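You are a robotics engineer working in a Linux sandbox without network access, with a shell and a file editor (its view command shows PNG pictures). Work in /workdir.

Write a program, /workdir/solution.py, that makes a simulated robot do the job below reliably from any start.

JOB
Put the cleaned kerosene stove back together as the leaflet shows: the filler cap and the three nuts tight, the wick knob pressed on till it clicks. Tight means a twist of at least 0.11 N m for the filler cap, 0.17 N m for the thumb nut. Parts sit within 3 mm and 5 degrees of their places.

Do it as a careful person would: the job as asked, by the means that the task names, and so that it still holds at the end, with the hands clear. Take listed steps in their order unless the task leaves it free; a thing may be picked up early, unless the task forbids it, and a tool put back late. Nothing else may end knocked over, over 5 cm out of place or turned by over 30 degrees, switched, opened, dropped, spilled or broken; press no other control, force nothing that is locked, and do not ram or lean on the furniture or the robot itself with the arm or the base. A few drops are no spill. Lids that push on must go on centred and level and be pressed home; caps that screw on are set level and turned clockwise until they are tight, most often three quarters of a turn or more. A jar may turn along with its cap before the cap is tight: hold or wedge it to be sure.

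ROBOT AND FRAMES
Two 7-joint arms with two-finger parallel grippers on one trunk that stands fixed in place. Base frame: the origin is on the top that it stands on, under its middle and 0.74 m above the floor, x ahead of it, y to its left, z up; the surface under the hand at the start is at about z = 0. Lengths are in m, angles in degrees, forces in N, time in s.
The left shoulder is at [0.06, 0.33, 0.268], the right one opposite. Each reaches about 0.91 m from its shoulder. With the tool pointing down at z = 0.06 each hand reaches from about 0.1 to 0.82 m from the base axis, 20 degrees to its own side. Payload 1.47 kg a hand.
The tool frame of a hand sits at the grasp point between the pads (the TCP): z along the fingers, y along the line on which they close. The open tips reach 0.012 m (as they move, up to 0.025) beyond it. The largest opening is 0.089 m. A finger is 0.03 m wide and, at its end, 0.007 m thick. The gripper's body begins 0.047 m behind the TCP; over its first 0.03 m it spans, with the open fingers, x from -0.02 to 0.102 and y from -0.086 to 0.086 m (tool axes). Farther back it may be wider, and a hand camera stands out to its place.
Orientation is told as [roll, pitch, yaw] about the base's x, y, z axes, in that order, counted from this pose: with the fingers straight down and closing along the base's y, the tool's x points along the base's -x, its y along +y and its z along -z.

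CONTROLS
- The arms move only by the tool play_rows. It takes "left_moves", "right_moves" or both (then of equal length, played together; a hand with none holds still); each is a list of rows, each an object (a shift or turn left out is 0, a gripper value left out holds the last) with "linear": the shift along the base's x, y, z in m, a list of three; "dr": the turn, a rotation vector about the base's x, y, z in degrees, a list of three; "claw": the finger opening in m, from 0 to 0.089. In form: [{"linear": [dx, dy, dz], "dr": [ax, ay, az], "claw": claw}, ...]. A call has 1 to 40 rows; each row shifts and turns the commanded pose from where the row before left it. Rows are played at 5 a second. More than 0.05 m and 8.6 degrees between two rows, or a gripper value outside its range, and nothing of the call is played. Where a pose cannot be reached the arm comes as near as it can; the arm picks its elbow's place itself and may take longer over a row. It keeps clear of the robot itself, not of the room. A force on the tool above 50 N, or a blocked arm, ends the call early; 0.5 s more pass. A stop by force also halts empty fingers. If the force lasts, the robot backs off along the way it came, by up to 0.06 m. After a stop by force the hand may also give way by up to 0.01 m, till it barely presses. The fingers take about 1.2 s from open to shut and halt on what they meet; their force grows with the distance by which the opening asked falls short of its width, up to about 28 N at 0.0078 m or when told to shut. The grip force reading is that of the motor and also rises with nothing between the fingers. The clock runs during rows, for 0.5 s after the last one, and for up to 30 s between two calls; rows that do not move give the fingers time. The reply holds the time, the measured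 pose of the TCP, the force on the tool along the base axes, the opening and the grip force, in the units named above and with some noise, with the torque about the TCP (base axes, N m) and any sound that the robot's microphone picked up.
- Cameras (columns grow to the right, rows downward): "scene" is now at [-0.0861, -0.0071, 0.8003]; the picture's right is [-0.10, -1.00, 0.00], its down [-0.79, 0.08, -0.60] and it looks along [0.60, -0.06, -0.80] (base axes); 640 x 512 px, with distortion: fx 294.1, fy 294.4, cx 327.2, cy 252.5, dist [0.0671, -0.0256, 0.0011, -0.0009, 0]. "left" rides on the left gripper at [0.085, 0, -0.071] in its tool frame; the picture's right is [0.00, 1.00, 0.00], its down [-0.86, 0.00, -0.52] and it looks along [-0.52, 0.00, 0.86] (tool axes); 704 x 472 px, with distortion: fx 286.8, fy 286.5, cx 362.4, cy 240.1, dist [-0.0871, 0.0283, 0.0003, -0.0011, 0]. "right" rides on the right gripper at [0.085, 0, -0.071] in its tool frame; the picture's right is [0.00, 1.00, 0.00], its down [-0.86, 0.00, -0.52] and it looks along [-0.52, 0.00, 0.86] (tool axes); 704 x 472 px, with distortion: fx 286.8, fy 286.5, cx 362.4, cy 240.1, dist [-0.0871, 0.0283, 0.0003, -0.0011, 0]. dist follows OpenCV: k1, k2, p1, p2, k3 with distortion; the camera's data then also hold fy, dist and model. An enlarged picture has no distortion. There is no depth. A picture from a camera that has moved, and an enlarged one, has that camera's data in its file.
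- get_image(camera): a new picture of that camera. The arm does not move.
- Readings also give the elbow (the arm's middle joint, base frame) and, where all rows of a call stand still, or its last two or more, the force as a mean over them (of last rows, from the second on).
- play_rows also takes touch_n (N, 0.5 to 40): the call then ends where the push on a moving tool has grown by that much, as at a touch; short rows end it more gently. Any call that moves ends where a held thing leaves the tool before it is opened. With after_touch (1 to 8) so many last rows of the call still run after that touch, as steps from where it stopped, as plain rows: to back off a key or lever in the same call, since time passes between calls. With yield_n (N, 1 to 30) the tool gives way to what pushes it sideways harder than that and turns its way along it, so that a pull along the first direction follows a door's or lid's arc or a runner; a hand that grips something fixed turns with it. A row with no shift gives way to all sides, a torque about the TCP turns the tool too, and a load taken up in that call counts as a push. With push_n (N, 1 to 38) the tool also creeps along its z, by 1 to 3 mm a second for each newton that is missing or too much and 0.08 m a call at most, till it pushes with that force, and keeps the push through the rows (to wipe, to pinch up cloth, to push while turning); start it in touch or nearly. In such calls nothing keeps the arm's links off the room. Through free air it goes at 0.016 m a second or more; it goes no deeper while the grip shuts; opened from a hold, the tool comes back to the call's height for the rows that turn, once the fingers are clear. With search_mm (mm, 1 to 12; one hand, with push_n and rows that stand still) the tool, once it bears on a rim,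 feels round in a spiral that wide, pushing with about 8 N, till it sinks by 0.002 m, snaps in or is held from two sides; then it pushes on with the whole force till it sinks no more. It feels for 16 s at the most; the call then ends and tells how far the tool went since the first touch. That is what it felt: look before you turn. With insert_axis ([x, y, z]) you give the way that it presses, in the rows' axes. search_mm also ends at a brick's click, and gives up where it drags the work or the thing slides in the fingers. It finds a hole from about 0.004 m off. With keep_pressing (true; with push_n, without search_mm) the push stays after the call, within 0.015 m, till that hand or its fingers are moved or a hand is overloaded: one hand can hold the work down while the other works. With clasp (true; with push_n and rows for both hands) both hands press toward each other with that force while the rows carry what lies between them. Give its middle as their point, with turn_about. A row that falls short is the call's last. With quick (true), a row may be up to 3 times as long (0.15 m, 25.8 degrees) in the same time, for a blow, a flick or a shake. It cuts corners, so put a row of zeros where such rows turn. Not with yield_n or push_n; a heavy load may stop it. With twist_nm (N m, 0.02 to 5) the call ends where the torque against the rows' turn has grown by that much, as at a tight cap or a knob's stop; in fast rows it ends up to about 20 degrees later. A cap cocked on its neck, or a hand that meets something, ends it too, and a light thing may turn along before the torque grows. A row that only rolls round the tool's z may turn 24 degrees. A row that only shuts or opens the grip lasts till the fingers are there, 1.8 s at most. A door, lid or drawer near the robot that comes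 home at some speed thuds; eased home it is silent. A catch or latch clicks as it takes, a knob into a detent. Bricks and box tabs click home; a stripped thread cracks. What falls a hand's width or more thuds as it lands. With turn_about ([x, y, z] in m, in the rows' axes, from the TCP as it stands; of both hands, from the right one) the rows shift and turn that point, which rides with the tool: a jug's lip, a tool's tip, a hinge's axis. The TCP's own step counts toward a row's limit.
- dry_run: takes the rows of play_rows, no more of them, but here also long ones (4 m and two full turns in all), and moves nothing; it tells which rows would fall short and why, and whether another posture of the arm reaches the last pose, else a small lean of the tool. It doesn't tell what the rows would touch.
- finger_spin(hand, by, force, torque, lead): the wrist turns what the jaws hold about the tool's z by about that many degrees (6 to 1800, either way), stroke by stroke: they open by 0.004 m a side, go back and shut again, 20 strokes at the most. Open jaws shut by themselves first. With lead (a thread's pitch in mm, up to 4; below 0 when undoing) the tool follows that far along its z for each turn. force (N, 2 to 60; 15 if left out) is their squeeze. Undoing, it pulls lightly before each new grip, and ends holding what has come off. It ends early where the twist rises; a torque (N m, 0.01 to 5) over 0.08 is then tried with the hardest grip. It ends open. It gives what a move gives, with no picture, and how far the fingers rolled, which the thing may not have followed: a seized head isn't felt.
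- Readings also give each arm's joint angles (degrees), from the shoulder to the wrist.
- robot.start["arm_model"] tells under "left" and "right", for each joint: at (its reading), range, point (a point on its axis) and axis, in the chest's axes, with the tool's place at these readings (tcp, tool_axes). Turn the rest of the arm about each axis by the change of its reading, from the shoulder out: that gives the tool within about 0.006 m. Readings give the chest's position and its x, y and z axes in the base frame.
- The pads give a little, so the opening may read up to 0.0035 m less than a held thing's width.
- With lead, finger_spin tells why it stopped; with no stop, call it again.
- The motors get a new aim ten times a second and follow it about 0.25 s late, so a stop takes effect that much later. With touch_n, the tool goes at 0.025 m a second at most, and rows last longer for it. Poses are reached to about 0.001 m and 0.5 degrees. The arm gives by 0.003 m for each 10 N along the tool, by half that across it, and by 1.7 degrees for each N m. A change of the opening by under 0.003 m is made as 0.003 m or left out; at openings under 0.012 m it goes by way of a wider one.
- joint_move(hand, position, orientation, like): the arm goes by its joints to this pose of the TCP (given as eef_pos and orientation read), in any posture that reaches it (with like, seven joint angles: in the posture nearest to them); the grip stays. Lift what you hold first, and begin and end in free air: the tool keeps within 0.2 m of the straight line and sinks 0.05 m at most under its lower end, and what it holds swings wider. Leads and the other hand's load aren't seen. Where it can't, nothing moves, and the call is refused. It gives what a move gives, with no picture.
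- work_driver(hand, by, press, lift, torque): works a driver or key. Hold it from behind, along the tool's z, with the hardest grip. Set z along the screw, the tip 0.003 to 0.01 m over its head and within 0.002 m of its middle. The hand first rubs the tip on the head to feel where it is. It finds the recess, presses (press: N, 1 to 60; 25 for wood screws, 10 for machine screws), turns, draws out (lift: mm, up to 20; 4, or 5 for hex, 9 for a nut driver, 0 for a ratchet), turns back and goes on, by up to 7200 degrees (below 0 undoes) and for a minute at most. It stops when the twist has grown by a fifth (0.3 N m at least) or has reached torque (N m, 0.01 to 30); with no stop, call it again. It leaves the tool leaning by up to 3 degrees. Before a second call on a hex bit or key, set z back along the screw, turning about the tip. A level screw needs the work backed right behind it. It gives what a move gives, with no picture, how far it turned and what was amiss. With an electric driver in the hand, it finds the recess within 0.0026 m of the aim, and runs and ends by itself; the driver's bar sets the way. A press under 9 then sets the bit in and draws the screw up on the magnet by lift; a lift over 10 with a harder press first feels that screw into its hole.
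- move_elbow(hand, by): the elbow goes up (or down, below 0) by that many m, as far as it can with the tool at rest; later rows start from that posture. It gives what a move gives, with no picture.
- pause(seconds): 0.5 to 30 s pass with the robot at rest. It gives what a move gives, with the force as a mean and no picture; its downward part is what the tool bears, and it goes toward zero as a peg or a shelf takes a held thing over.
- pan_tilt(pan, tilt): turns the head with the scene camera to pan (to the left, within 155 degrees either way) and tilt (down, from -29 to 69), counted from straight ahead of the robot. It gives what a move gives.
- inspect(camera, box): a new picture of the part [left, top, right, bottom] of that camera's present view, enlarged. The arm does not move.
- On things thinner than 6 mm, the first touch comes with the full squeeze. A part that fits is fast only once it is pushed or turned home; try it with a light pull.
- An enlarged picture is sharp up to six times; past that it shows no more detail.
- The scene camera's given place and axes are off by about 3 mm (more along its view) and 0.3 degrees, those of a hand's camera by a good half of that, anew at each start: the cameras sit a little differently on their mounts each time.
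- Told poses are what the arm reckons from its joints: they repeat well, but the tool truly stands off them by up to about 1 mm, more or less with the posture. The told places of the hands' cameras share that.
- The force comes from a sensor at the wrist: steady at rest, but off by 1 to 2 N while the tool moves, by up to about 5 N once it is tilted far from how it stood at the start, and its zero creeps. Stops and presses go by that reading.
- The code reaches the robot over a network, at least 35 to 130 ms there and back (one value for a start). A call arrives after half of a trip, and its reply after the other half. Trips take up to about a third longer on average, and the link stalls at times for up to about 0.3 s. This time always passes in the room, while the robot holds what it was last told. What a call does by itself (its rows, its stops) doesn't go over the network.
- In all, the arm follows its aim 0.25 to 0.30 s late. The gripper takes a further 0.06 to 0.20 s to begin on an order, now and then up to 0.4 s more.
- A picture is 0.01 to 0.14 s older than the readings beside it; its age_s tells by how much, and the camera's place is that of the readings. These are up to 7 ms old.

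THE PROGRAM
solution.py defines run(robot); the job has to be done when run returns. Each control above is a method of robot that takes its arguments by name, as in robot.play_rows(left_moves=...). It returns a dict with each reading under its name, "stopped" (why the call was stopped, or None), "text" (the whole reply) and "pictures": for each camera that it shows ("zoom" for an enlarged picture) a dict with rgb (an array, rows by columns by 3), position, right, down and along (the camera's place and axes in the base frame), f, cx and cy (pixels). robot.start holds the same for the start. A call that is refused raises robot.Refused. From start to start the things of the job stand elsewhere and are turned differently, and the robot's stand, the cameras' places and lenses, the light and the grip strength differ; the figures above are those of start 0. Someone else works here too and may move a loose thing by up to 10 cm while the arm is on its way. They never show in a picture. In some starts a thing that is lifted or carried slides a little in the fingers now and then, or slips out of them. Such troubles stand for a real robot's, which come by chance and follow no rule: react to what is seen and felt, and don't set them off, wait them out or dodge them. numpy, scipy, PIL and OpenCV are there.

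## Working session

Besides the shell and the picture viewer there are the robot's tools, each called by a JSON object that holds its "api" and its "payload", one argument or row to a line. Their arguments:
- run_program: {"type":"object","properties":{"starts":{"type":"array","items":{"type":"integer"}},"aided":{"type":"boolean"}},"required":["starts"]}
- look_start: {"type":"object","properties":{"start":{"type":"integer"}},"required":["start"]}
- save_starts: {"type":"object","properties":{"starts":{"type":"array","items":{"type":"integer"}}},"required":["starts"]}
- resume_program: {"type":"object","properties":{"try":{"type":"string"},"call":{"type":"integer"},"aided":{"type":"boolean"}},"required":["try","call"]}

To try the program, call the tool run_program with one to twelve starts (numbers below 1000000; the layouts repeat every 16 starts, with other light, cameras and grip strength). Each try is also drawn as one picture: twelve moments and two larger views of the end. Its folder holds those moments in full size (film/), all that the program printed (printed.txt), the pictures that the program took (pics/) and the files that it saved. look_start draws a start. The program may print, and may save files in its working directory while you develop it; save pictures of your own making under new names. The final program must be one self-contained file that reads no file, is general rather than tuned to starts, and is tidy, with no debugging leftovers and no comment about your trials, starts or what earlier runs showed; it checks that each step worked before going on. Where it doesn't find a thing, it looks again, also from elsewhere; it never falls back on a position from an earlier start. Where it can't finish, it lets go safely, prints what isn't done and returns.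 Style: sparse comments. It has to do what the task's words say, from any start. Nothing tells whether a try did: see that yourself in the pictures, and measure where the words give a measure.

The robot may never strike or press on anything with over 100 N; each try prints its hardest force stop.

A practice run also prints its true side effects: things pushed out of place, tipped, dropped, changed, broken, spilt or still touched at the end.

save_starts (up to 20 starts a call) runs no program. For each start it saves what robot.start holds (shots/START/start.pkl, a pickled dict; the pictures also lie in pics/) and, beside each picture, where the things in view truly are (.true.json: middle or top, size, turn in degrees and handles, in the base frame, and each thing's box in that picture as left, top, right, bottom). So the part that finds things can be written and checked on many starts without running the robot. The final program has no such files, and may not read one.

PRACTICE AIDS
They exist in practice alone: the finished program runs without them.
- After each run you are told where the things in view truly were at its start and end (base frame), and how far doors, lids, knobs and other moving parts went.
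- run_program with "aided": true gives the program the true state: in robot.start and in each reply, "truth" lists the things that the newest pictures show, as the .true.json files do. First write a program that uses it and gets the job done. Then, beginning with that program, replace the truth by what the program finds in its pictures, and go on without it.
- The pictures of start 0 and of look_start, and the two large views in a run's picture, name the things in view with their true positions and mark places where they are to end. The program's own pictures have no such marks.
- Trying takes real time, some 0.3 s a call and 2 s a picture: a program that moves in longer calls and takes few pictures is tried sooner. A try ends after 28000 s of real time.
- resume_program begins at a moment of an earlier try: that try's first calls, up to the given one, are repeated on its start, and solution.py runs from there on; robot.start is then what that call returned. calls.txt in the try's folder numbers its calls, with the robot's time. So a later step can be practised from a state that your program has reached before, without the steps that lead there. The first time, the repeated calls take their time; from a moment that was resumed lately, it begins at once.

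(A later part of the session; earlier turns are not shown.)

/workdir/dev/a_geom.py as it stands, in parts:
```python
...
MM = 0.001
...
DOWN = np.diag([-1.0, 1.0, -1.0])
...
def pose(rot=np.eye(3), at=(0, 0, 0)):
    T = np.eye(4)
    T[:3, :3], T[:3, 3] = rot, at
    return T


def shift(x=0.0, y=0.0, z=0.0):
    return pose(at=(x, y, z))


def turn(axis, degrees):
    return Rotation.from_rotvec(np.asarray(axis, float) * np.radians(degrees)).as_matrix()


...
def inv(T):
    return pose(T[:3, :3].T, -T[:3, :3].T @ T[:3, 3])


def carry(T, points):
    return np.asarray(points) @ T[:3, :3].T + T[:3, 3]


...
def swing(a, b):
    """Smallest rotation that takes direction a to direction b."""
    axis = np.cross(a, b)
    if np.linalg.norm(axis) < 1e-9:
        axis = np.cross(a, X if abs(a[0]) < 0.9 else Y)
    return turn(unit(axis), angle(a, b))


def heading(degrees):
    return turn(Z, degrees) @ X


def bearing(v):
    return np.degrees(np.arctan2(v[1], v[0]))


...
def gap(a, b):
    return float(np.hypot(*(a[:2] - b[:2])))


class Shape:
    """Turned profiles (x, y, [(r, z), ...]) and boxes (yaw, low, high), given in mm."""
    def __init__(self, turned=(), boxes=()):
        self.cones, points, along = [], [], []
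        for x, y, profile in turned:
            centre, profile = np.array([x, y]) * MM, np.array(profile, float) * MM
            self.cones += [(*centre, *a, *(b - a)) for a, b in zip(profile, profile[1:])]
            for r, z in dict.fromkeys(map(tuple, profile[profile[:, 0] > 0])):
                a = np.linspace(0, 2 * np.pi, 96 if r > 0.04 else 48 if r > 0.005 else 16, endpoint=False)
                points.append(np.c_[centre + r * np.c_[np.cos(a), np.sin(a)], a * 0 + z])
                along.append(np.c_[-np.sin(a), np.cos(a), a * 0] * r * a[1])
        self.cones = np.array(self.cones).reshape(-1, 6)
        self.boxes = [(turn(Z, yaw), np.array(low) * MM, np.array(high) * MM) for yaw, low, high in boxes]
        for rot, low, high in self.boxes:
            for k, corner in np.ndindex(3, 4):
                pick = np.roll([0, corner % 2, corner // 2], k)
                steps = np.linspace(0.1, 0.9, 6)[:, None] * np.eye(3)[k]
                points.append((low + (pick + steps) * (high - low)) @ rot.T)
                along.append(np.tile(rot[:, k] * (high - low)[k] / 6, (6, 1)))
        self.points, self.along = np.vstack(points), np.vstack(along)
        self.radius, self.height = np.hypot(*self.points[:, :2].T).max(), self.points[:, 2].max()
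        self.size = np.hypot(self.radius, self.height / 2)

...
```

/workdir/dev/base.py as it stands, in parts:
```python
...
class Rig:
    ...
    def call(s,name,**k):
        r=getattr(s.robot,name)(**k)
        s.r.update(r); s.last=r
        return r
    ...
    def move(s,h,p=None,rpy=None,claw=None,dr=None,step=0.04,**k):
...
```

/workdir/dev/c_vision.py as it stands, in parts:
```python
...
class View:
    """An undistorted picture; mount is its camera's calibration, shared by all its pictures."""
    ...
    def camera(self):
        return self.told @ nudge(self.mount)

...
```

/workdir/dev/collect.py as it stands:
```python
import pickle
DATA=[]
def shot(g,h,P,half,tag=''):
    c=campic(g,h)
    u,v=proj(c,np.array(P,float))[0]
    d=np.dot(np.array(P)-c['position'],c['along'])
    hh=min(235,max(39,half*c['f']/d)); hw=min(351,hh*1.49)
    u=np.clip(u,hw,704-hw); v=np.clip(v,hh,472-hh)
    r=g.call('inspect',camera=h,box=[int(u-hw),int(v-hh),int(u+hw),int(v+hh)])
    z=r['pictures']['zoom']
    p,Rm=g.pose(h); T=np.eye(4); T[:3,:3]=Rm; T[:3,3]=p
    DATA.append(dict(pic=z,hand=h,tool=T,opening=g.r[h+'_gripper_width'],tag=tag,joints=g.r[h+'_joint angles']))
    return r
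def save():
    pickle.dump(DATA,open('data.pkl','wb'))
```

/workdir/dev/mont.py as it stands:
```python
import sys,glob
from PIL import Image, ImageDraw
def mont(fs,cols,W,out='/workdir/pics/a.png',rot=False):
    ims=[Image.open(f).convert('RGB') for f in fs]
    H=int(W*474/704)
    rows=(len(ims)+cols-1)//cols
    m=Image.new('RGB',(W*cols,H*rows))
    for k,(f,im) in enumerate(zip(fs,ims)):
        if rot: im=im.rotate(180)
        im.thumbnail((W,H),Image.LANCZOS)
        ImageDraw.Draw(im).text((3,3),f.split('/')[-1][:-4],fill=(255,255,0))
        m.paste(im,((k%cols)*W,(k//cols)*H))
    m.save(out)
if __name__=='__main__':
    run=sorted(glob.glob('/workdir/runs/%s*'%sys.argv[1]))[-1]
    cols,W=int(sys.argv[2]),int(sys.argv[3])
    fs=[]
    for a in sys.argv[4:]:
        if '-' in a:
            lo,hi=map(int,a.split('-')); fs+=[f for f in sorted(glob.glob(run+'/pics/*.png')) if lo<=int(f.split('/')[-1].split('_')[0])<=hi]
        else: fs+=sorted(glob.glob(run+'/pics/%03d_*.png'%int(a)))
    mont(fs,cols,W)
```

View /workdir/pics/a.png

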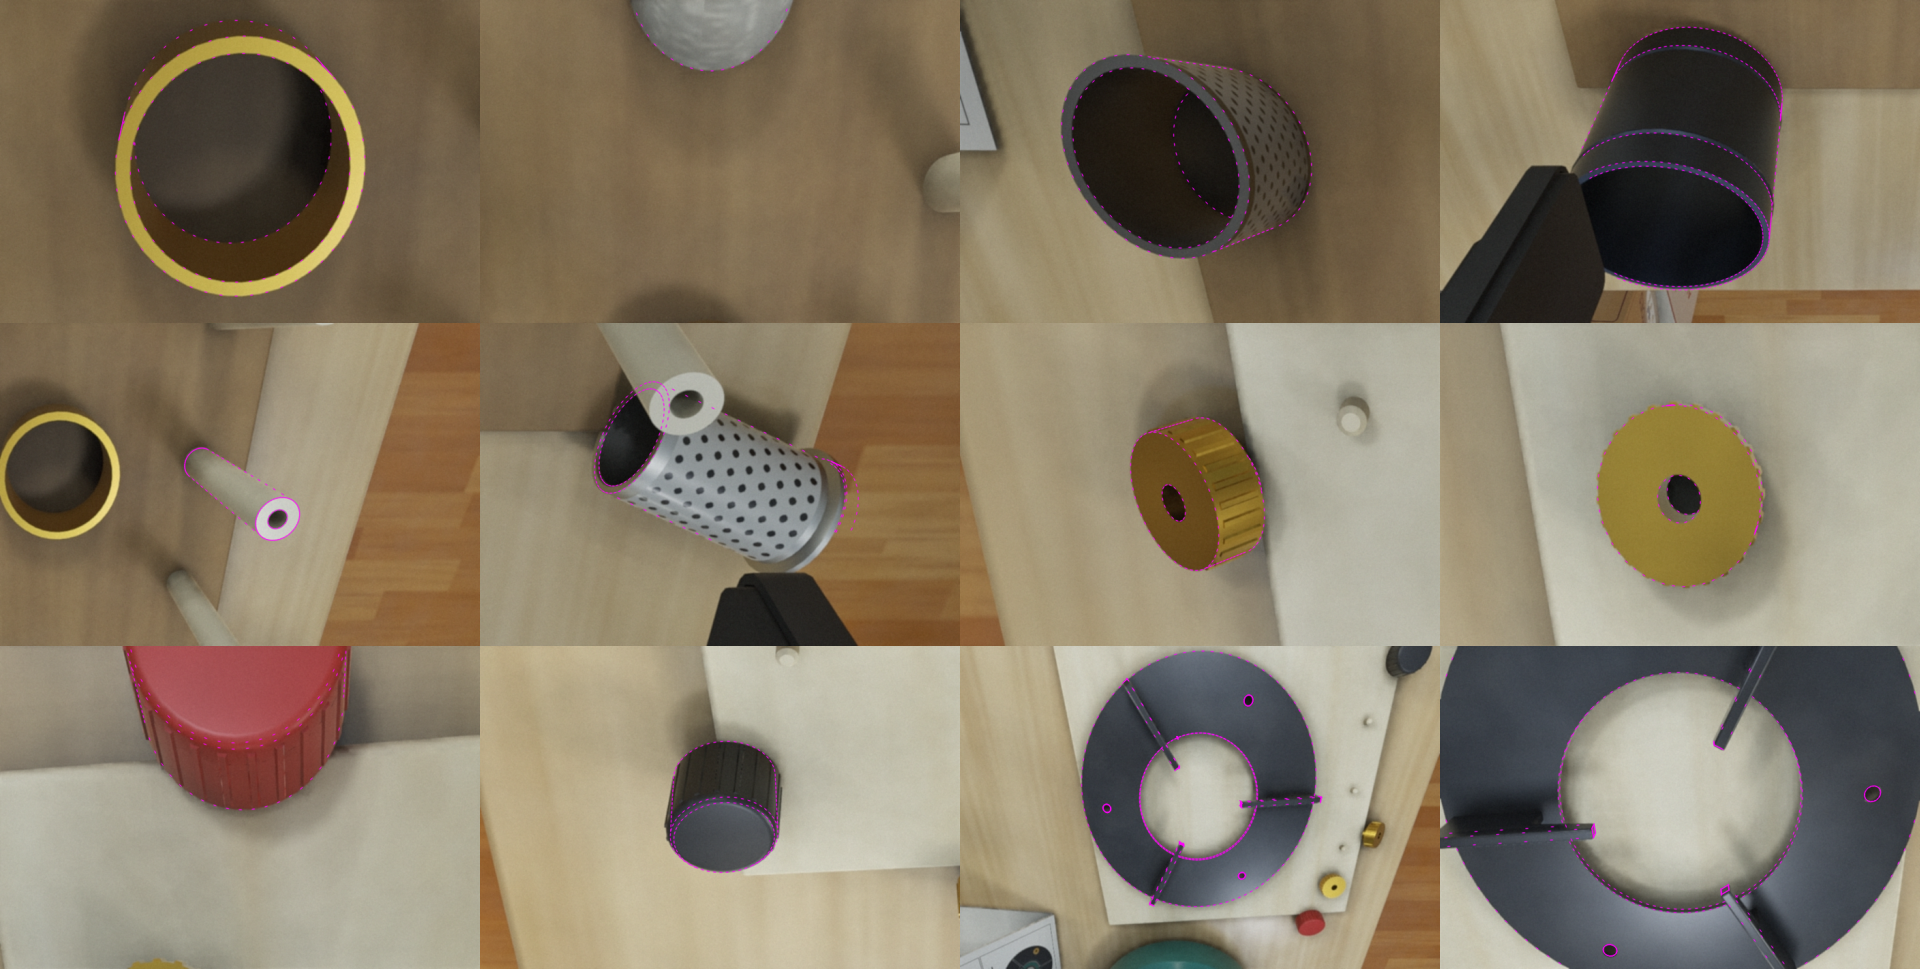

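```bash
cd /workdir
cat dev/base.py dev/collect.py > solution.py; cat >> solution.py <<'EOF'
def run(robot):
    g=Rig(robot)
    h='left'
    def rows(rs,**k):
        r=g.call('play_rows',left_moves=rs,**k); 
        print(r['time_s'],r['left_eef_pos'],r['left_orientation'],r['left_wrist_force'],r['left_gripper_width'],r['left_finger_force'],r['stopped'])
        return r
    g.move('right',[0.40,-0.25,0.32])
    g.move(h,[0.42,0.12,0.33],dr=[0,0,90])
    for d in (0,0,0.0002,0.0002,0.0002,-0.0002,-0.0002,-0.0005,0.001):
        rows([{'linear':[d,0,0]}])
    g.move('right',[0.42,-0.16,0.33],dr=[0,0,-90])
    g.move('right',[0.42,-0.16,0.33],dr=[0,0,-180])
    g.move('right',[0.42,-0.10,0.33],rpy=[0,-58,90])
    shot(g,'right',[.42,.12,.40],.12,'grip')
    rows([{'claw':0.025}]); shot(g,'right',[.42,.12,.40],.12,'grip'); shot(g,'right',[.42,.12,.33],.03,'grip')
    g.move(h,dr=[0,0,90])
    shot(g,'right',[.42,.12,.40],.12,'grip'); shot(g,'right',[.42,.12,.33],.03,'grip')
    shot(g,'left',[.42,.12,.33],.05,'own')
    g.move('right',[0.42,-0.3,0.33],rpy=[0,0,90])
    g.move(h,[0.36,0.5,0.25],claw=0.089)
    g.move(h,[0.36,0.5,0.04])
    for w in (0.089,0.07,0.055,0.035,0.02,0.004):
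        rows([{'claw':w}])
        r=rows([{'linear':[0,0,-0.004]}]*9,touch_n=3)
        if w==0.089: print(r['text'])
        g.move(h,[0.36,0.5,0.032])
    g.move(h,[0.5,0.5,0.15],claw=0.089)
    g.move(h,[0.53,0.44,0.08],rpy=[0,-35,270])
    shot(g,h,[.468+.075,.292,.035],.03,'fin')
    shot(g,h,[.468,.287,.035],.1,'fin')
    g.move(h,[0.5,0.4,0.25],rpy=[0,0,270])
    g.move('right',[0.55,-0.22,0.16],rpy=[0,0,90])
    for k in range(4):
        shot(g,'right',[.516,-.175,.029],.04,'ring')
        if k<3: g.move('right',[0.52,-0.18,0.17],dr=[0,0,65])
    save()
EOF
```

```text
(no output)
```

{"api": "run_program", "payload": {
  "starts": [0]
}}

```text
start 0: the program ran to its end; ended at 71 s after 56 calls; force stops 0; side effects: none; picture: runs/007_start0/film.png
truly, at the start (base frame, m): kerosene stove tank middle [0.447, 0.013, 0.094], turned 91.0 degrees; wick ring middle [0.516, -0.175, 0.029], turned -52.0 degrees; wick guide middle [0.517, -0.306, 0.027], turned -169.0 degrees; inner flame tube middle [0.656, -0.465, 0.021], turned 67.0 degrees; outer flame tube middle [0.368, -0.262, 0.042], turned -98.0 degrees; stove chimney middle [0.416, -0.467, 0.06], turned 104.0 degrees; stove top plate middle [0.468, 0.287, 0.035], turned 94.0 degrees; spacer post middle [0.596, -0.376, 0.064], turned 90.0 degrees; spacer post middle [0.596, -0.306, 0.064], turned 90.0 degrees; spacer post middle [0.596, -0.236, 0.064], turned 90.0 degrees; filler cap middle [0.607, 0.151, 0.013], turned 114.0 degrees; wick knob middle [0.632, 0.397, 0.017], turned 152.0 degrees; thumb nut middle [0.651, 0.254, 0.011], turned -132.0 degrees; thumb nut middle [0.562, 0.436, 0.009], turned 122.0 degrees; thumb nut middle [0.62, 0.2, 0.015], turned 91.0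 degrees; stove leaflet middle [0.187, -0.044, 0.133], turned 85.0 degrees
truly, at the end (base frame, m): kerosene stove tank middle [0.447, 0.013, 0.094], turned 91.0 degrees; wick ring middle [0.516, -0.175, 0.029], turned -52.0 degrees; wick guide middle [0.517, -0.306, 0.027], turned -169.0 degrees; inner flame tube middle [0.656, -0.465, 0.021], turned 67.0 degrees; outer flame tube middle [0.368, -0.262, 0.042], turned -98.0 degrees; stove chimney middle [0.416, -0.467, 0.06], turned 104.0 degrees; stove top plate middle [0.468, 0.287, 0.035], turned 94.0 degrees; spacer post middle [0.596, -0.376, 0.064], turned 90.0 degrees; spacer post middle [0.596, -0.306, 0.064], turned 90.0 degrees; spacer post middle [0.596, -0.236, 0.064], turned 90.0 degrees; filler cap middle [0.607, 0.151, 0.013], turned 114.0 degrees; wick knob middle [0.632, 0.397, 0.017], turned 152.0 degrees; thumb nut middle [0.651, 0.254, 0.011], turned -132.0 degrees; thumb nut middle [0.562, 0.436, 0.009], turned 122.0 degrees; thumb nut middle [0.62, 0.2, 0.015], turned 91.0 degrees; first stove board middle [0.481, -0.32, 0.019], turned 90.0 degrees
as asked; the commanded pose now lies on the row's line, as far along as the tool got
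left 47.4 [0.3598, 0.4993, 0.0309] [0.0, 0.0, 180.0] F [-0.1, 0.0, -0.2] T [-0.01, -0.03, 0.01] w 0.0351 None ["left joints allow a turn about the tool's z of: [140.0, -250.0]"]
48.6 [0.3598, 0.4989, 0.0322] [0.0, 0.0, 180.0] [-0.4, 0.0, -0.3] 0.02 0.0 None
49.9 [0.3601, 0.4997, 0.0253] [0.0, 0.0, 179.9] [0.2, -0.6, 0.7] 0.02 0.0 stopped in row 4 (left hand): the force on the tool changed by as much as was asked; the commanded pose now lies on the row's line, as far along as the tool got
left 50.7 [0.3597, 0.4996, 0.0318] [0.0, 0.0, 180.0] F [-0.4, 0.0, -0.3] T [0.0, -0.07, 0.01] w 0.02 None ["left joints allow a turn about the tool's z of: [140.0, -250.0]"]
51.9 [0.3597, 0.4996, 0.0318] [0.0, 0.0, 180.0] [-0.4, 0.0, -0.2] 0.0041 0.0 None
53.2 [0.3598, 0.4992, 0.0248] [0.0, 0.0, 180.0] [0.0, -0.5, 0.7] 0.0041 0.0 stopped in row 4 (left hand): the force on the tool changed by as much as was asked; the commanded pose now lies on the row's line, as far along as the tool got
left 54.0 [0.3593, 0.5007, 0.0315] [0.0, -0.1, -180.0] F [-0.4, -0.2, -0.2] T [0.02, -0.06, 0.0] w 0.0041 None ["left joints allow a turn about the tool's z of: [140.0, -250.0]"]
left 55.5 [0.501, 0.4987, 0.1507] [-0.2, 0.1, -180.0] F [-0.1, -0.2, -0.2] T [0.02, -0.02, 0.01] w 0.0888 None ["left joints allow a turn about the tool's z of: [150.0, -240.0]"]
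left 58.5 [0.5292, 0.4412, 0.0798] [-0.1, -35.1, -89.7] F [0.0, 0.4, -0.8] T [-0.12, -0.01, 0.01] w 0.0888 None ["left joints allow a turn about the tool's z of: [210.0, -150.0]"]
left 60.4 [0.5001, 0.4001, 0.2489] [0.2, 0.2, -90.2] F [0.0, -0.6, -0.9] T [0.06, -0.01, 0.01] w 0.0888 None ["left joints allow a turn about the tool's z of: [250.0, -140.0]"]
right 63.0 [0.5499, -0.2195, 0.1598] [-0.2, 0.0, 89.8] F [0.0, -0.1, -0.1] T [0.01, 0.0, 0.0] w 0.0888 None ["right joints allow a turn about the tool's z of: [70.0, -280.0]"]
right 65.4 [0.5207, -0.1811, 0.1707] [0.0, -0.1, 155.0] F [0.0, 0.0, -0.4] T [0.01, -0.01, 0.0] w 0.0888 None ["right joints allow a turn about the tool's z of: [130.0, -220.0]"]
right 68.4 [0.5194, -0.1801, 0.1693] [0.0, -0.1, -140.1] F [0.0, -0.1, -0.1] T [0.02, 0.0, -0.01] w 0.0888 None ["right joints allow a turn about the tool's z of: [190.0, -150.0]"]
right 70.7 [0.5208, -0.1804, 0.1702] [0.1, -0.1, -75.1] F [0.0, 0.1, -0.1] T [-0.01, 0.0, 0.0] w 0.0888 None ["right joints allow a turn about the tool's z of: [260.0, -90.0]"]
```

```bash
cd /workdir; cut -c1-130 runs/007_start0/printed.txt | grep -v '^right\|^left_\|^chest\|^head' | sed -n '2,11p;13,32p'; python3 dev/mont.py 007 4 480 1-200
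```

```text
5.2 [0.4203, 0.1203, 0.3295] [0.0, -0.2, 89.9] [0.0, -0.1, 0.0] 0.0888 0.0 None
5.9 [0.4203, 0.1203, 0.3295] [0.0, -0.2, 89.9] [0.0, 0.1, 0.1] 0.0888 0.0 None
6.7 [0.4203, 0.1203, 0.3295] [0.0, -0.2, 89.9] [0.2, -0.2, -0.2] 0.0888 0.0 None
7.5 [0.4203, 0.1203, 0.3295] [0.0, -0.2, 89.9] [0.0, 0.2, -0.1] 0.0888 0.1 None
8.3 [0.4203, 0.1203, 0.3295] [0.0, -0.2, 89.9] [-0.1, 0.0, -0.1] 0.0888 0.1 None
9.1 [0.4203, 0.1203, 0.3295] [0.0, -0.2, 89.9] [0.0, -0.1, 0.1] 0.0888 0.0 None
9.9 [0.4203, 0.1203, 0.3295] [0.0, -0.2, 89.9] [0.0, -0.2, -0.3] 0.0888 0.0 None
10.7 [0.4194, 0.1203, 0.3295] [0.0, -0.2, 89.9] [0.1, -0.1, 0.2] 0.0888 0.0 None
11.5 [0.4203, 0.1202, 0.3297] [0.0, -0.2, 89.9] [0.0, 0.0, -0.1] 0.0888 0.2 None
23.2 [0.4203, 0.1202, 0.3296] [0.0, -0.2, 89.9] [-0.1, -0.1, 0.0] 0.0248 0.1 None
left 31.1 [0.3592, 0.5006, 0.2505] [0.0, 0.0, -180.0] F [0.0, -0.3, 0.1] T [0.05, 0.0, 0.0] w 0.0888 None ["left joints allow a tu
left 33.1 [0.3596, 0.5, 0.0402] [0.2, -0.1, 180.0] F [-0.1, -0.2, 0.1] T [0.03, -0.03, 0.01] w 0.0888 None ["left joints allow a t
33.9 [0.3597, 0.4999, 0.0402] [0.2, 0.0, 180.0] [-0.1, 0.0, 0.3] 0.0888 0.1 None
36.2 [0.3602, 0.5005, 0.0123] [0.0, 0.0, 180.0] [-0.3, -0.8, 1.7] 0.0888 0.2 stopped in row 9 (left hand): the force on the tool c
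time_s: 36.2
left joints allow a turn about the tool's z of: [140.0, -250.0]
stopped in row 9 (left hand): the force on the tool changed by as much as was asked; the commanded pose now lies on the row's line
left 37.1 [0.3592, 0.4986, 0.0317] [0.0, 0.0, 179.9] F [-0.1, -0.2, 0.0] T [0.03, -0.02, 0.0] w 0.0888 None ["left joints allow a 
38.5 [0.3594, 0.4989, 0.0319] [0.0, 0.0, 179.9] [-0.1, 0.0, -0.1] 0.0699 0.0 None
40.1 [0.3612, 0.5011, 0.0205] [0.0, 0.0, -179.9] [-4.3, 0.2, 12.2] 0.0637 6.9 stopped in row 5 (left hand): the force on the tool 
left 40.8 [0.3583, 0.4979, 0.0298] [-0.1, 0.0, -180.0] F [-0.1, -0.3, -0.2] T [0.05, -0.02, 0.01] w 0.0699 stopped in row 1 (left 
42.0 [0.3581, 0.498, 0.0298] [0.0, 0.0, -180.0] [-0.1, -0.3, -0.2] 0.0548 0.1 None
43.4 [0.3588, 0.4996, 0.0233] [0.0, 0.1, -179.9] [-1.1, 1.6, 7.2] 0.0473 3.2 stopped in row 4 (left hand): the force on the tool c
left 44.1 [0.3596, 0.4988, 0.0304] [0.0, 0.0, 180.0] F [-0.1, 0.0, -0.2] T [-0.01, -0.01, 0.01] w 0.0551 None ["left joints allow 
45.3 [0.3595, 0.4988, 0.0303] [0.0, 0.0, 180.0] [-0.2, 0.1, -0.1] 0.0351 0.1 None
46.6 [0.3599, 0.499, 0.0247] [0.0, 0.0, 180.0] [-1.1, -0.4, 2.5] 0.0348 0.1 stopped in row 4 (left hand): the force on the tool ch
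left 47.4 [0.3598, 0.4993, 0.0309] [0.0, 0.0, 180.0] F [-0.1, 0.0, -0.2] T [-0.01, -0.03, 0.01] w 0.0351 None ["left joints allow 
48.6 [0.3598, 0.4989, 0.0322] [0.0, 0.0, 180.0] [-0.4, 0.0, -0.3] 0.02 0.0 None
49.9 [0.3601, 0.4997, 0.0253] [0.0, 0.0, 179.9] [0.2, -0.6, 0.7] 0.02 0.0 stopped in row 4 (left hand): the force on the tool chan
left 50.7 [0.3597, 0.4996, 0.0318] [0.0, 0.0, 180.0] F [-0.4, 0.0, -0.3] T [0.0, -0.07, 0.01] w 0.02 None ["left joints allow a tu
```

View /workdir/pics/a.png

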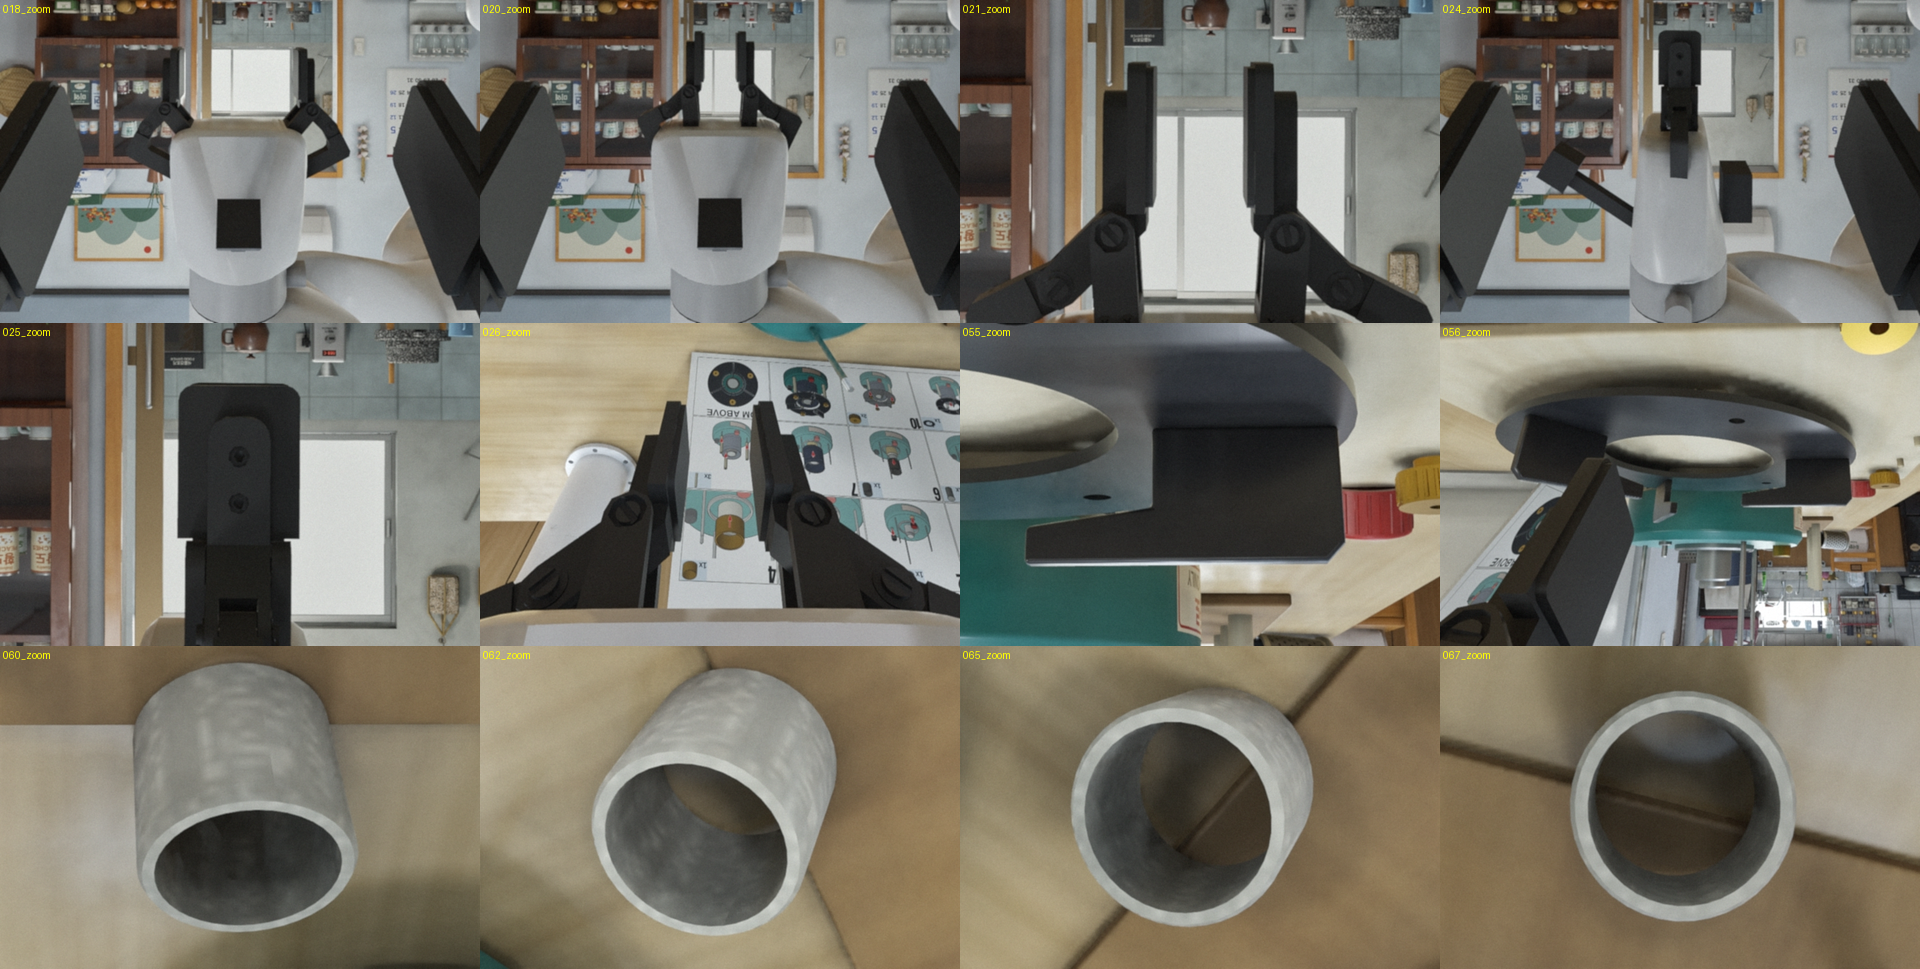

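```bash
cd /workdir
cat dev/base.py > solution.py; cat >> solution.py <<'EOF'
def run(robot):
    g=Rig(robot)
    np.set_printoptions(precision=1,suppress=True)
    cmd=np.array(g.r['left_eef_pos'])
    def rows(ds,dr=(0,0,0),**k):
        nonlocal cmd
        r=g.call('play_rows',left_moves=[{'linear':list(np.array(d)*1e-3),'dr':list(dr)} for d in ds],**k)
        cmd=cmd+np.sum(ds,0)*1e-3
        print(ds if len(ds)<4 else (ds[0],len(ds)),k or '','err',(np.array(r['left_eef_pos'])-cmd)*1e3,r['left_orientation'][:2])
    rows([(10,0,-8)]*12,(0,0,8))
    rows([(0,0,0)]*5)
    for rep in range(2):
        for d in ((2,0,0),(0,2,0),(0,0,2),(-5,0,0),(0,-5,0),(0,0,-5),(3,3,3),(0,0,10),(0,0,-10),(0,0,-2),(0,0,-2)):
            rows([d])
    for rep in range(4): rows([(0,0,5),(0,0,0),(0,0,-5)])
    for rep in range(4): rows([(0.3,0,5),(0,0,0),(0,0,-5)])
    for rep in range(4): rows([(3,3,3),(0,0,0),(-3,-2.7,-3)])
    for rep in range(4): rows([(0,0,-1)]*5)
    for rep in range(3): rows([(0,0,-4)]*2,touch_n=5)
    for rep in range(8): rows([(0.3,0,0)])
    for rep in range(8): rows([(0,0.3,0)])
EOF
```

```text
(no output)
```

{"api": "run_program", "payload": {
  "starts": [0]
}}

```text
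start 0: the program ran to its end; ended at 59 s after 59 calls; force stops 0; side effects: none; picture: runs/008_start0/film.png
truly, at the start (base frame, m): kerosene stove tank middle [0.447, 0.013, 0.094], turned 91.0 degrees; wick ring middle [0.516, -0.175, 0.029], turned -52.0 degrees; wick guide middle [0.517, -0.306, 0.027], turned -169.0 degrees; inner flame tube middle [0.656, -0.465, 0.021], turned 67.0 degrees; outer flame tube middle [0.368, -0.262, 0.042], turned -98.0 degrees; stove chimney middle [0.416, -0.467, 0.06], turned 104.0 degrees; stove top plate middle [0.468, 0.287, 0.035], turned 94.0 degrees; spacer post middle [0.596, -0.376, 0.064], turned 90.0 degrees; spacer post middle [0.596, -0.306, 0.064], turned 90.0 degrees; spacer post middle [0.596, -0.236, 0.064], turned 90.0 degrees; filler cap middle [0.607, 0.151, 0.013], turned 114.0 degrees; wick knob middle [0.632, 0.397, 0.017], turned 152.0 degrees; thumb nut middle [0.651, 0.254, 0.011], turned -132.0 degrees; thumb nut middle [0.562, 0.436, 0.009], turned 122.0 degrees; thumb nut middle [0.62, 0.2, 0.015], turned 91.0 degrees; stove leaflet middle [0.187, -0.044, 0.133], turned 85.0 degrees
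truly, at the end (base frame, m): kerosene stove tank middle [0.447, 0.013, 0.094], turned 91.0 degrees; wick ring middle [0.516, -0.175, 0.029], turned -52.0 degrees; wick guide middle [0.517, -0.306, 0.027], turned -169.0 degrees; inner flame tube middle [0.656, -0.465, 0.021], turned 67.0 degrees; outer flame tube middle [0.368, -0.262, 0.042], turned -98.0 degrees; stove chimney middle [0.416, -0.467, 0.06], turned 104.0 degrees; stove top plate middle [0.468, 0.287, 0.035], turned 94.0 degrees; spacer post middle [0.596, -0.376, 0.064], turned 90.0 degrees; spacer post middle [0.596, -0.306, 0.064], turned 90.0 degrees; spacer post middle [0.596, -0.236, 0.064], turned 90.0 degrees; filler cap middle [0.607, 0.151, 0.013], turned 114.0 degrees; wick knob middle [0.632, 0.397, 0.017], turned 152.0 degrees; thumb nut middle [0.651, 0.254, 0.011], turned -132.0 degrees; thumb nut middle [0.562, 0.436, 0.009], turned 122.0 degrees; thumb nut middle [0.62, 0.2, 0.015], turned 91.0 degrees; second stove board middle [0.498, 0.289, 0.009], turned 94.0 degrees
.1, -0.2]
[(0, 0, 2)]  err [-0.3  0.2 -0.2] [-0.1, -0.2]
[(-5, 0, 0)]  err [-0.3 -0.4 -0.8] [-0.1, -0.3]
[(0, -5, 0)]  err [-0.4 -0.1 -0. ] [-0.1, -0.2]
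[(0, 0, -5)]  err [-0.1 -0.4 -0. ] [-0.1, -0.2]
[(3, 3, 3)]  err [ 0.   0.3 -0.5] [-0.1, -0.2]
[(0, 0, 10)]  err [-0.2  0.3  0.4] [-0.2, -0.2]
[(0, 0, -10)]  err [-0.1  0.   0.1] [-0.1, -0.3]
[(0, 0, -2)]  err [ 0.   0.  -0.3] [-0.1, -0.2]
[(0, 0, -2)]  err [ 0.   0.1 -0.4] [-0.1, -0.2]
[(0, 0, 5), (0, 0, 0), (0, 0, -5)]  err [ 0.   0.  -0.3] [-0.1, -0.2]
[(0, 0, 5), (0, 0, 0), (0, 0, -5)]  err [ 0.1  0.  -0.3] [-0.1, -0.2]
[(0, 0, 5), (0, 0, 0), (0, 0, -5)]  err [ 0.3 -0.3  0.3] [-0.1, -0.2]
[(0, 0, 5), (0, 0, 0), (0, 0, -5)]  err [ 0.2 -0.3  0.3] [-0.1, -0.2]
[(0.3, 0, 5), (0, 0, 0), (0, 0, -5)]  err [-0.1 -0.3  0.3] [-0.1, -0.2]
[(0.3, 0, 5), (0, 0, 0), (0, 0, -5)]  err [ 0.6 -0.3 -0.3] [-0.1, -0.2]
[(0.3, 0, 5), (0, 0, 0), (0, 0, -5)]  err [-0.4  0.1 -0.3] [-0.1, -0.2]
[(0.3, 0, 5), (0, 0, 0), (0, 0, -5)]  err [ 0.1  0.1 -0.4] [-0.1, -0.2]
[(3, 3, 3), (0, 0, 0), (-3, -2.7, -3)]  err [-0.1  0.2 -0.1] [-0.1, -0.2]
[(3, 3, 3), (0, 0, 0), (-3, -2.7, -3)]  err [-0.3  0.1  0.3] [-0.1, -0.2]
[(3, 3, 3), (0, 0, 0), (-3, -2.7, -3)]  err [-0.5 -0.2  0.3] [-0.1, -0.2]
[(3, 3, 3), (0, 0, 0), (-3, -2.7, -3)]  err [0.5 0.5 0.2] [-0.1, -0.2]
((0, 0, -1), 5)  err [-0.2  0.2 -0.1] [-0.1, -0.3]
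((0, 0, -1), 5)  err [ 0.2  0.  -0. ] [-0.1, -0.2]
((0, 0, -1), 5)  err [-0.1  0.2 -0.5] [-0.1, -0.3]
((0, 0, -1), 5)  err [-0.   0.1 -0.2] [-0.1, -0.2]
[(0, 0, -4), (0, 0, -4)] {'touch_n': 5} err [0.1 0.1 0.1] [-0.1, -0.2]
[(0, 0, -4), (0, 0, -4)] {'touch_n': 5} err [-0.1  0.4 -0.5] [-0.1, -0.3]
[(0, 0, -4), (0, 0, -4)] {'touch_n': 5} err [-0.  0.  0.] [-0.1, -0.2]
[(0.3, 0, 0)]  err [-0.4  0.   0.2] [-0.1, -0.2]
[(0.3, 0, 0)]  err [-0.7  0.   0.2] [-0.1, -0.2]
[(0.3, 0, 0)]  err [0.3 0.3 0.2] [-0.1, -0.2]
[(0.3, 0, 0)]  err [-0.1  0.3  0.2] [-0.1, -0.2]
[(0.3, 0, 0)]  err [-0.4  0.3  0.2] [-0.1, -0.2]
[(0.3, 0, 0)]  err [0.2 0.1 0. ] [-0.1, -0.2]
[(0.3, 0, 0)]  err [-0.2  0.   0.1] [-0.1, -0.2]
[(0.3, 0, 0)]  err [-0.5  0.   0.1] [-0.1, -0.2]
[(0, 0.3, 0)]  err [-0.5 -0.3  0.1] [-0.1, -0.2]
[(0, 0.3, 0)]  err [-0.2  0.6  0. ] [-0.1, -0.2]
[(0, 0.3, 0)]  err [-0.3  0.2  0. ] [-0.1, -0.2]
[(0, 0.3, 0)]  err [-0.3 -0.1  0. ] [-0.1, -0.2]
[(0, 0.3, 0)]  err [-0.2  0.5  0.2] [-0.1, -0.2]
[(0, 0.3, 0)]  err [-0.2  0.1  0.2] [-0.1, -0.2]
[(0, 0.3, 0)]  err [-0.2 -0.2  0.1] [-0.1, -0.2]
[(0, 0.3, 0)]  err [-0.2 -0.5  0.2] [-0.1, -0.2]
```

```bash
cd /workdir; grep -m1 dict_keys runs/006_start0/printed.txt | cut -c1-300
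cd dev; python3 - <<'EOF'
s=open('a_geom.py').read()
a=s.index("        self.cones, points, along = [], [], []")
s=s.replace("        self.cones, points, along = [], [], []\n","        self.cones, self.bounds, points, along = [], [], [], []\n")
s=s.replace("            for r, z in dict.fromkeys(","            self.bounds.append((centre, profile.min(0), profile.max(0)))\n            for r, z in dict.fromkeys(")
s+='''
    def distance(self, points):
        """Least signed distance from the points to the bounds of this shape's pieces."""
        best = 1.0
        blocks = [(points @ rot, low, high) for rot, low, high in self.boxes]
        rings = [(np.c_[np.hypot(*(points[:, :2] - c).T), points[:, 2]], low, high) for c, low, high in self.bounds]
        for p, low, high in blocks + rings:
            d = np.maximum(low - p, p - high)
            best = min(best, (np.linalg.norm(np.maximum(d, 0), axis=1) + np.minimum(d.max(1), 0)).min(initial=1.0))
        return best
'''
open('a_geom.py','w').write(s)
EOF
cat > b_shapes.py <<'EOF'


def tube(inner, outer, height, beads=()):
    return [(inner, 0), *((outer, z) for z in (0, *beads, height)), (inner, height), (inner, 0)]


def peg(radius, foot, top, chamfer):
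    return [(radius, foot), (radius, top - chamfer), (radius - chamfer, top), (0, top)]


def polar(radius, degrees):
    return radius * heading(degrees)[:2]


RODS = [polar(88, a) for a in (60, 180, 300)]
NECK, SPINDLE = polar(84, 0), polar(84, 120)
TANK = Shape([(0, 0, [(110, 0), (110, 51.5), (103, 60), (0, 60)]),
              (0, 0, [(49.3, 60), (49.3, 65.2), (47.5, 67), (43.7, 67), (43.7, 60)]),
              (0, 0, peg(21.5, 60, 100, 2)), (0, 0, peg(16.35, 100, 108, 1.5)),
              (*NECK, [(11.4, 60), (11.4, 72), (10.3, 73.2), (8.9, 73.2), (0, 73.2)]),
              (*SPINDLE, [(7, 60), (7, 63.4), (0, 63.4)]), (*SPINDLE, peg(3, 63.4, 76, 1)),
              *((*rod, [(3, 60), (3, 172), (2.9, 172), (2.9, 185.6), (2, 187), (0, 187)]) for rod in RODS)])
PLATE = Shape([(0, 0, tube(56, 109.8, 4)), *((*rod, [(3.6, 4), (3.6, 3.9)]) for rod in RODS)],
              [(a, (r0, -2, z0), (r1, 2, 34)) for a in (0, 120, 240) for r0, r1, z0 in ((36.5, 64, 25), (64, 105, 4))])
KNOB = Shape([(0, 0, [(0, 12), (3.1, 12), (3.1, 0), (12.5, 0), (12.5, 17), (11.7, 18), (0, 18)])])
CAP = Shape([(0, 0, [(0, 13), (12, 13), (12, 0), (15.1, 0), (15.1, 15), (14.3, 16), (0, 16)])])
RING = Shape([(0, 0, [(22, 0), (26, 0), (26, 43.8), (24.9, 45), (22, 45), (22, 0)])])
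GUIDE = Shape([(0, 0, tube(26.45, 30, 38))])
INNER = Shape([(0, 0, [(0, 66), (17, 66), (17, 0), (20, 0), (20, 67)]), (0, 0, [(20, 67), (23, 67), (23, 70), (0, 70)])])
OUTER = Shape([(0, 0, tube(26.5, 30, 68))])
CHIMNEY = Shape([(0, 0, tube(49.7, 52.9, 106, (18, 88)))])
POST = Shape([(0, 0, tube(3.5, 8, 112))])
NUT = Shape([(0, 0, [(3.3, 0), (7.25, 0), (7.25, 4)]), (0, 0, [(7.25, 4), (12.5, 4), (12.5, 14), (3.3, 14), (3.3, 0)])])
EOF
cat > d_arm.py <<'EOF'


OPEN = 0.089


class Retry(Exception):
    """A step went wrong in a way that a fresh look may mend."""


def upright(yaw, at=(0, 0, 0)):
    return pose(turn(Z, yaw) @ DOWN, at)


def lean_and_yaw(T):
    lean = swing(-Z, T[:3, 2])
    return Rotation.from_matrix(lean).as_rotvec(), bearing(lean.T @ T[:3, :3] @ DOWN @ X)


def difference(a, b):
    return b[:3, 3] - a[:3, 3], Rotation.from_matrix(b[:3, :3] @ a[:3, :3].T).as_rotvec(degrees=True)


def between(a, b, share):
    move, spin = difference(a, b)
    return pose(turn(spin, share) @ a[:3, :3], a[:3, 3] + share * move)


class Arm:
    """One arm with its camera. aim is the commanded pose, which the tool follows to some 0.4 mm."""

    def __init__(self, robot, name):
        self.robot, self.name, self.side = robot, name, 1 if name == "left" else -1
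        self.shoulder = np.add(robot.start["chest position"], robot.start["arm_model"][name]["point"][0])
        self.read(robot.start)
        self.aim, self.mount, self.grip = self.pose, np.zeros(6), None
        self.lens = robot.start["pictures"][name]
        self.eye = inv(self.pose) @ View(self.lens, self.mount).told

    def read(self, reply):
        if self.name + "_eef_pos" in reply:
            at, turned, force, torque, self.opening, self.joints = (
                reply[f"{self.name}_{key}"]
                for key in ("eef_pos", "orientation", "wrist_force", "torque", "gripper_width", "joint angles"))
            self.pose = pose(Rotation.from_euler("xyz", turned, degrees=True).as_matrix() @ DOWN, at)
            self.force, self.torque = np.array(force), np.array(torque)
        self.said = reply["text"]
        return reply

    def look(self, point=None, half=None):
        """An enlarged picture round a point, or the whole view."""
        size = np.array(self.lens["rgb"].shape[1::-1])
        low, high = np.zeros(2), size
        if point is not None:
            q = carry(inv(self.pose @ self.eye), point)
            K = np.array([[self.lens["f"], 0, self.lens["cx"]], [0, self.lens["f"], self.lens["cy"]], [0, 0, 1]])
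            uv = cv2.projectPoints(q[None], np.zeros(3), np.zeros(3), K, np.asarray(self.lens["dist"], float))[0].ravel()
            span = size / 2 * np.clip(2 * half * self.lens["f"] / max(q[2], 0.03) / size[1], 1 / 6, 1)
            low = np.clip(uv - span, 0, size - 2 * span)
            high = low + 2 * span
        reply = self.read(self.robot.inspect(camera=self.name, box=[int(v) for v in (*low, *high)]))
        return View(reply["pictures"]["zoom"], self.mount, self.pose, self.opening)

    def stretch(self, T):
        """Distance from the shoulder to the wrist that a tool pose takes; the arm spans 0.649 m."""
        axis = T[:3, 2]
        v = T[:3, 3] - 0.247 * axis - self.shoulder
        return np.hypot(v @ axis, np.linalg.norm(v - (v @ axis) * axis) - 0.076)

    def outward(self, point):
        return bearing(point - self.shoulder)

    def winding(self, T):
        """The tool's yaw counted from the arm's direction; the wrist has its stop near 0 and 360."""
        return (lean_and_yaw(T)[1] - self.outward(T[:3, 3])) % 360

    def reaches(self, T, spare=0.012):
        return self.stretch(T) < 0.649 - spare and 45 <= self.winding(T) <= 315

    def within_reach(self, T):
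        while self.stretch(T) > 0.62 and gap(T[:3, 3], self.shoulder) > 0.3:
            T = pose(at=-0.005 * heading(self.outward(T[:3, 3]))) @ T
        return T

    def path(self, goal, step=0.045, swivel=8.0, start=None):
        """Poses along a straight line to goal that turn the wrist the way round that it can."""
        start = self.aim if start is None else start
        (lean0, yaw0), (lean1, yaw1) = lean_and_yaw(start), lean_and_yaw(goal)
        spin = (yaw1 - yaw0 + 180) % 360 - 180
        if abs(spin) > 20:
            wound = self.winding(start)
            if start is self.aim:
                wound += 360 * round((180 + self.side * self.joints[6] - wound) / 360)
            spin += 360 * round((self.winding(goal) - wound - spin) / 360)
        move = goal[:3, 3] - start[:3, 3]
        if np.linalg.norm(move) < 1.5 * MM and np.linalg.norm(lean1) < 0.01 and np.linalg.norm(lean0) < 0.01:
            swivel *= 2
        sweep = np.hypot(spin, np.degrees(np.linalg.norm(lean1 - lean0))) + abs(spin) * np.linalg.norm(lean1) ** 2 / 4
        count = int(np.ceil(max(np.linalg.norm(move) / step, sweep / swivel, 1)))
        return [pose(Rotation.from_rotvec(lean0 + s * (lean1 - lean0)).as_matrix() @ turn(Z, yaw0 + s * spin) @ DOWN,
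                     start[:3, 3] + s * move) for s in np.arange(1, count + 1) / count]

    def play(self, poses, claw=None, **options):
        """Runs through the poses; returns whether something stopped the tool early."""
        for first in range(0, len(poses), 40):
            part = [self.aim, *poses[first:first + 40]]
            rows = [dict(zip(("linear", "dr"), (v.tolist() for v in difference(a, b)))) for a, b in zip(part, part[1:])]
            if claw is not None:
                rows[0]["claw"] = float(np.clip(claw, 0, OPEN))
            stopped = self.read(self.robot.play_rows(**{self.name + "_moves": rows}, **options))["stopped"]
            self.follow(part, stopped, options)
            if self.grip is not None and self.opening < self.grip - 0.003:
                self.grip = None
                raise Retry("it slipped out of the fingers")
            if stopped:
                return True
        return False

    def follow(self, poses, stopped, options):
        """Keeps aim up to date after a call."""
        def error(T):
            move, spin = difference(T, self.pose)
            return np.linalg.norm(move) + MM * np.linalg.norm(spin)

        self.aim = poses[-1]
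        if stopped:
            self.aim = min((between(a, b, s) for a, b in zip(poses, poses[1:]) for s in np.linspace(0, 1, 11)), key=error)
        if "push_n" in options:
            depth = (self.pose[:3, 3] - self.aim[:3, 3]) @ self.aim[:3, 2] + 0.3 * MM * max(-self.force @ self.aim[:3, 2], 0)
            self.aim = self.aim @ shift(z=depth)
        if "search_mm" in options or error(self.aim) > 3 * MM + 0.4 * MM * np.linalg.norm(self.force):
            self.aim = self.pose
        elif np.linalg.norm(self.force) < 3.5:
            self.aim = between(self.aim, self.pose, 0.2)

    def go(self, *goals, claw=None, **options):
        """A move through free air."""
        poses = []
        for goal in goals:
            poses += self.path(goal, start=poses[-1] if poses else None)
        if self.play(poses, claw, **options):
            raise Retry("the hand was stopped on its way")
        move, spin = difference(self.pose, goals[-1])
        if np.linalg.norm(move) > 4 * MM or np.linalg.norm(spin) > 2.5:
            raise Retry("the hand fell short of its goal")

    def feel(self, goal, force=5.0, step=0.005):
        """A slow move that ends at a touch; returns whether it did."""
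        return self.play(self.path(goal, step), touch_n=force)

    def jaws(self, opening):
        self.grip = None
        self.play([self.aim], claw=opening)
EOF
cat > build.sh <<'EOF'
#!/bin/bash
# build.sh [extra files...]: concatenates the sources into solution.py
cd /workdir/dev; cat [a-y]_*.py "$@" > ../solution.py; python3 -m py_compile ../solution.py && wc -l ../solution.py
EOF
chmod +x build.sh
cat > zcollect.py <<'EOF'


def run(robot):
    import pickle
    data = []
    arms = [Arm(robot, n) for n in ("left", "right")]
    truth = list(robot.start["truth"])
    def keep(arm, v, tag):
        data.append((tag, arm.name, v.rgb, v.f, v.centre, v.told, v.tool, arm.opening))
    inspect = robot.inspect
    tank = np.array([t for t in truth if "tank" in t["name"]][0]["centre"])
    for arm in arms:
        arm.go(upright(180 - 90 * arm.side, (0.5, 0.45 * arm.side, 0.33)))
    for arm in arms:
        s = arm.side
        arm.go(upright(180 - 90 * s, (0.53, 0.215 * s, 0.33)))
        keep(arm, arm.look(), "s1")
        for psi in (90, 180, 270)[::s]:
            arm.go(arm.within_reach(upright(arm.outward(tank) + psi, (tank[0], tank[1], 0.24))))
            keep(arm, arm.look(tank * [1, 1, 0.9], 0.13), "tank")
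        arm.go(upright(180 + 90 * s, (0.53, 0.435 * s, 0.33)))
        keep(arm, arm.look(), "s2")
        print(arm.joints)
    pickle.dump((data, truth), open("data.pkl", "wb"))
EOF
./build.sh zcollect.py
```

```text
dict_keys(['stopped', 'text', '1.34 times; it has an f, cx and cy of its own', 'pictures'])
573 ../solution.py
```

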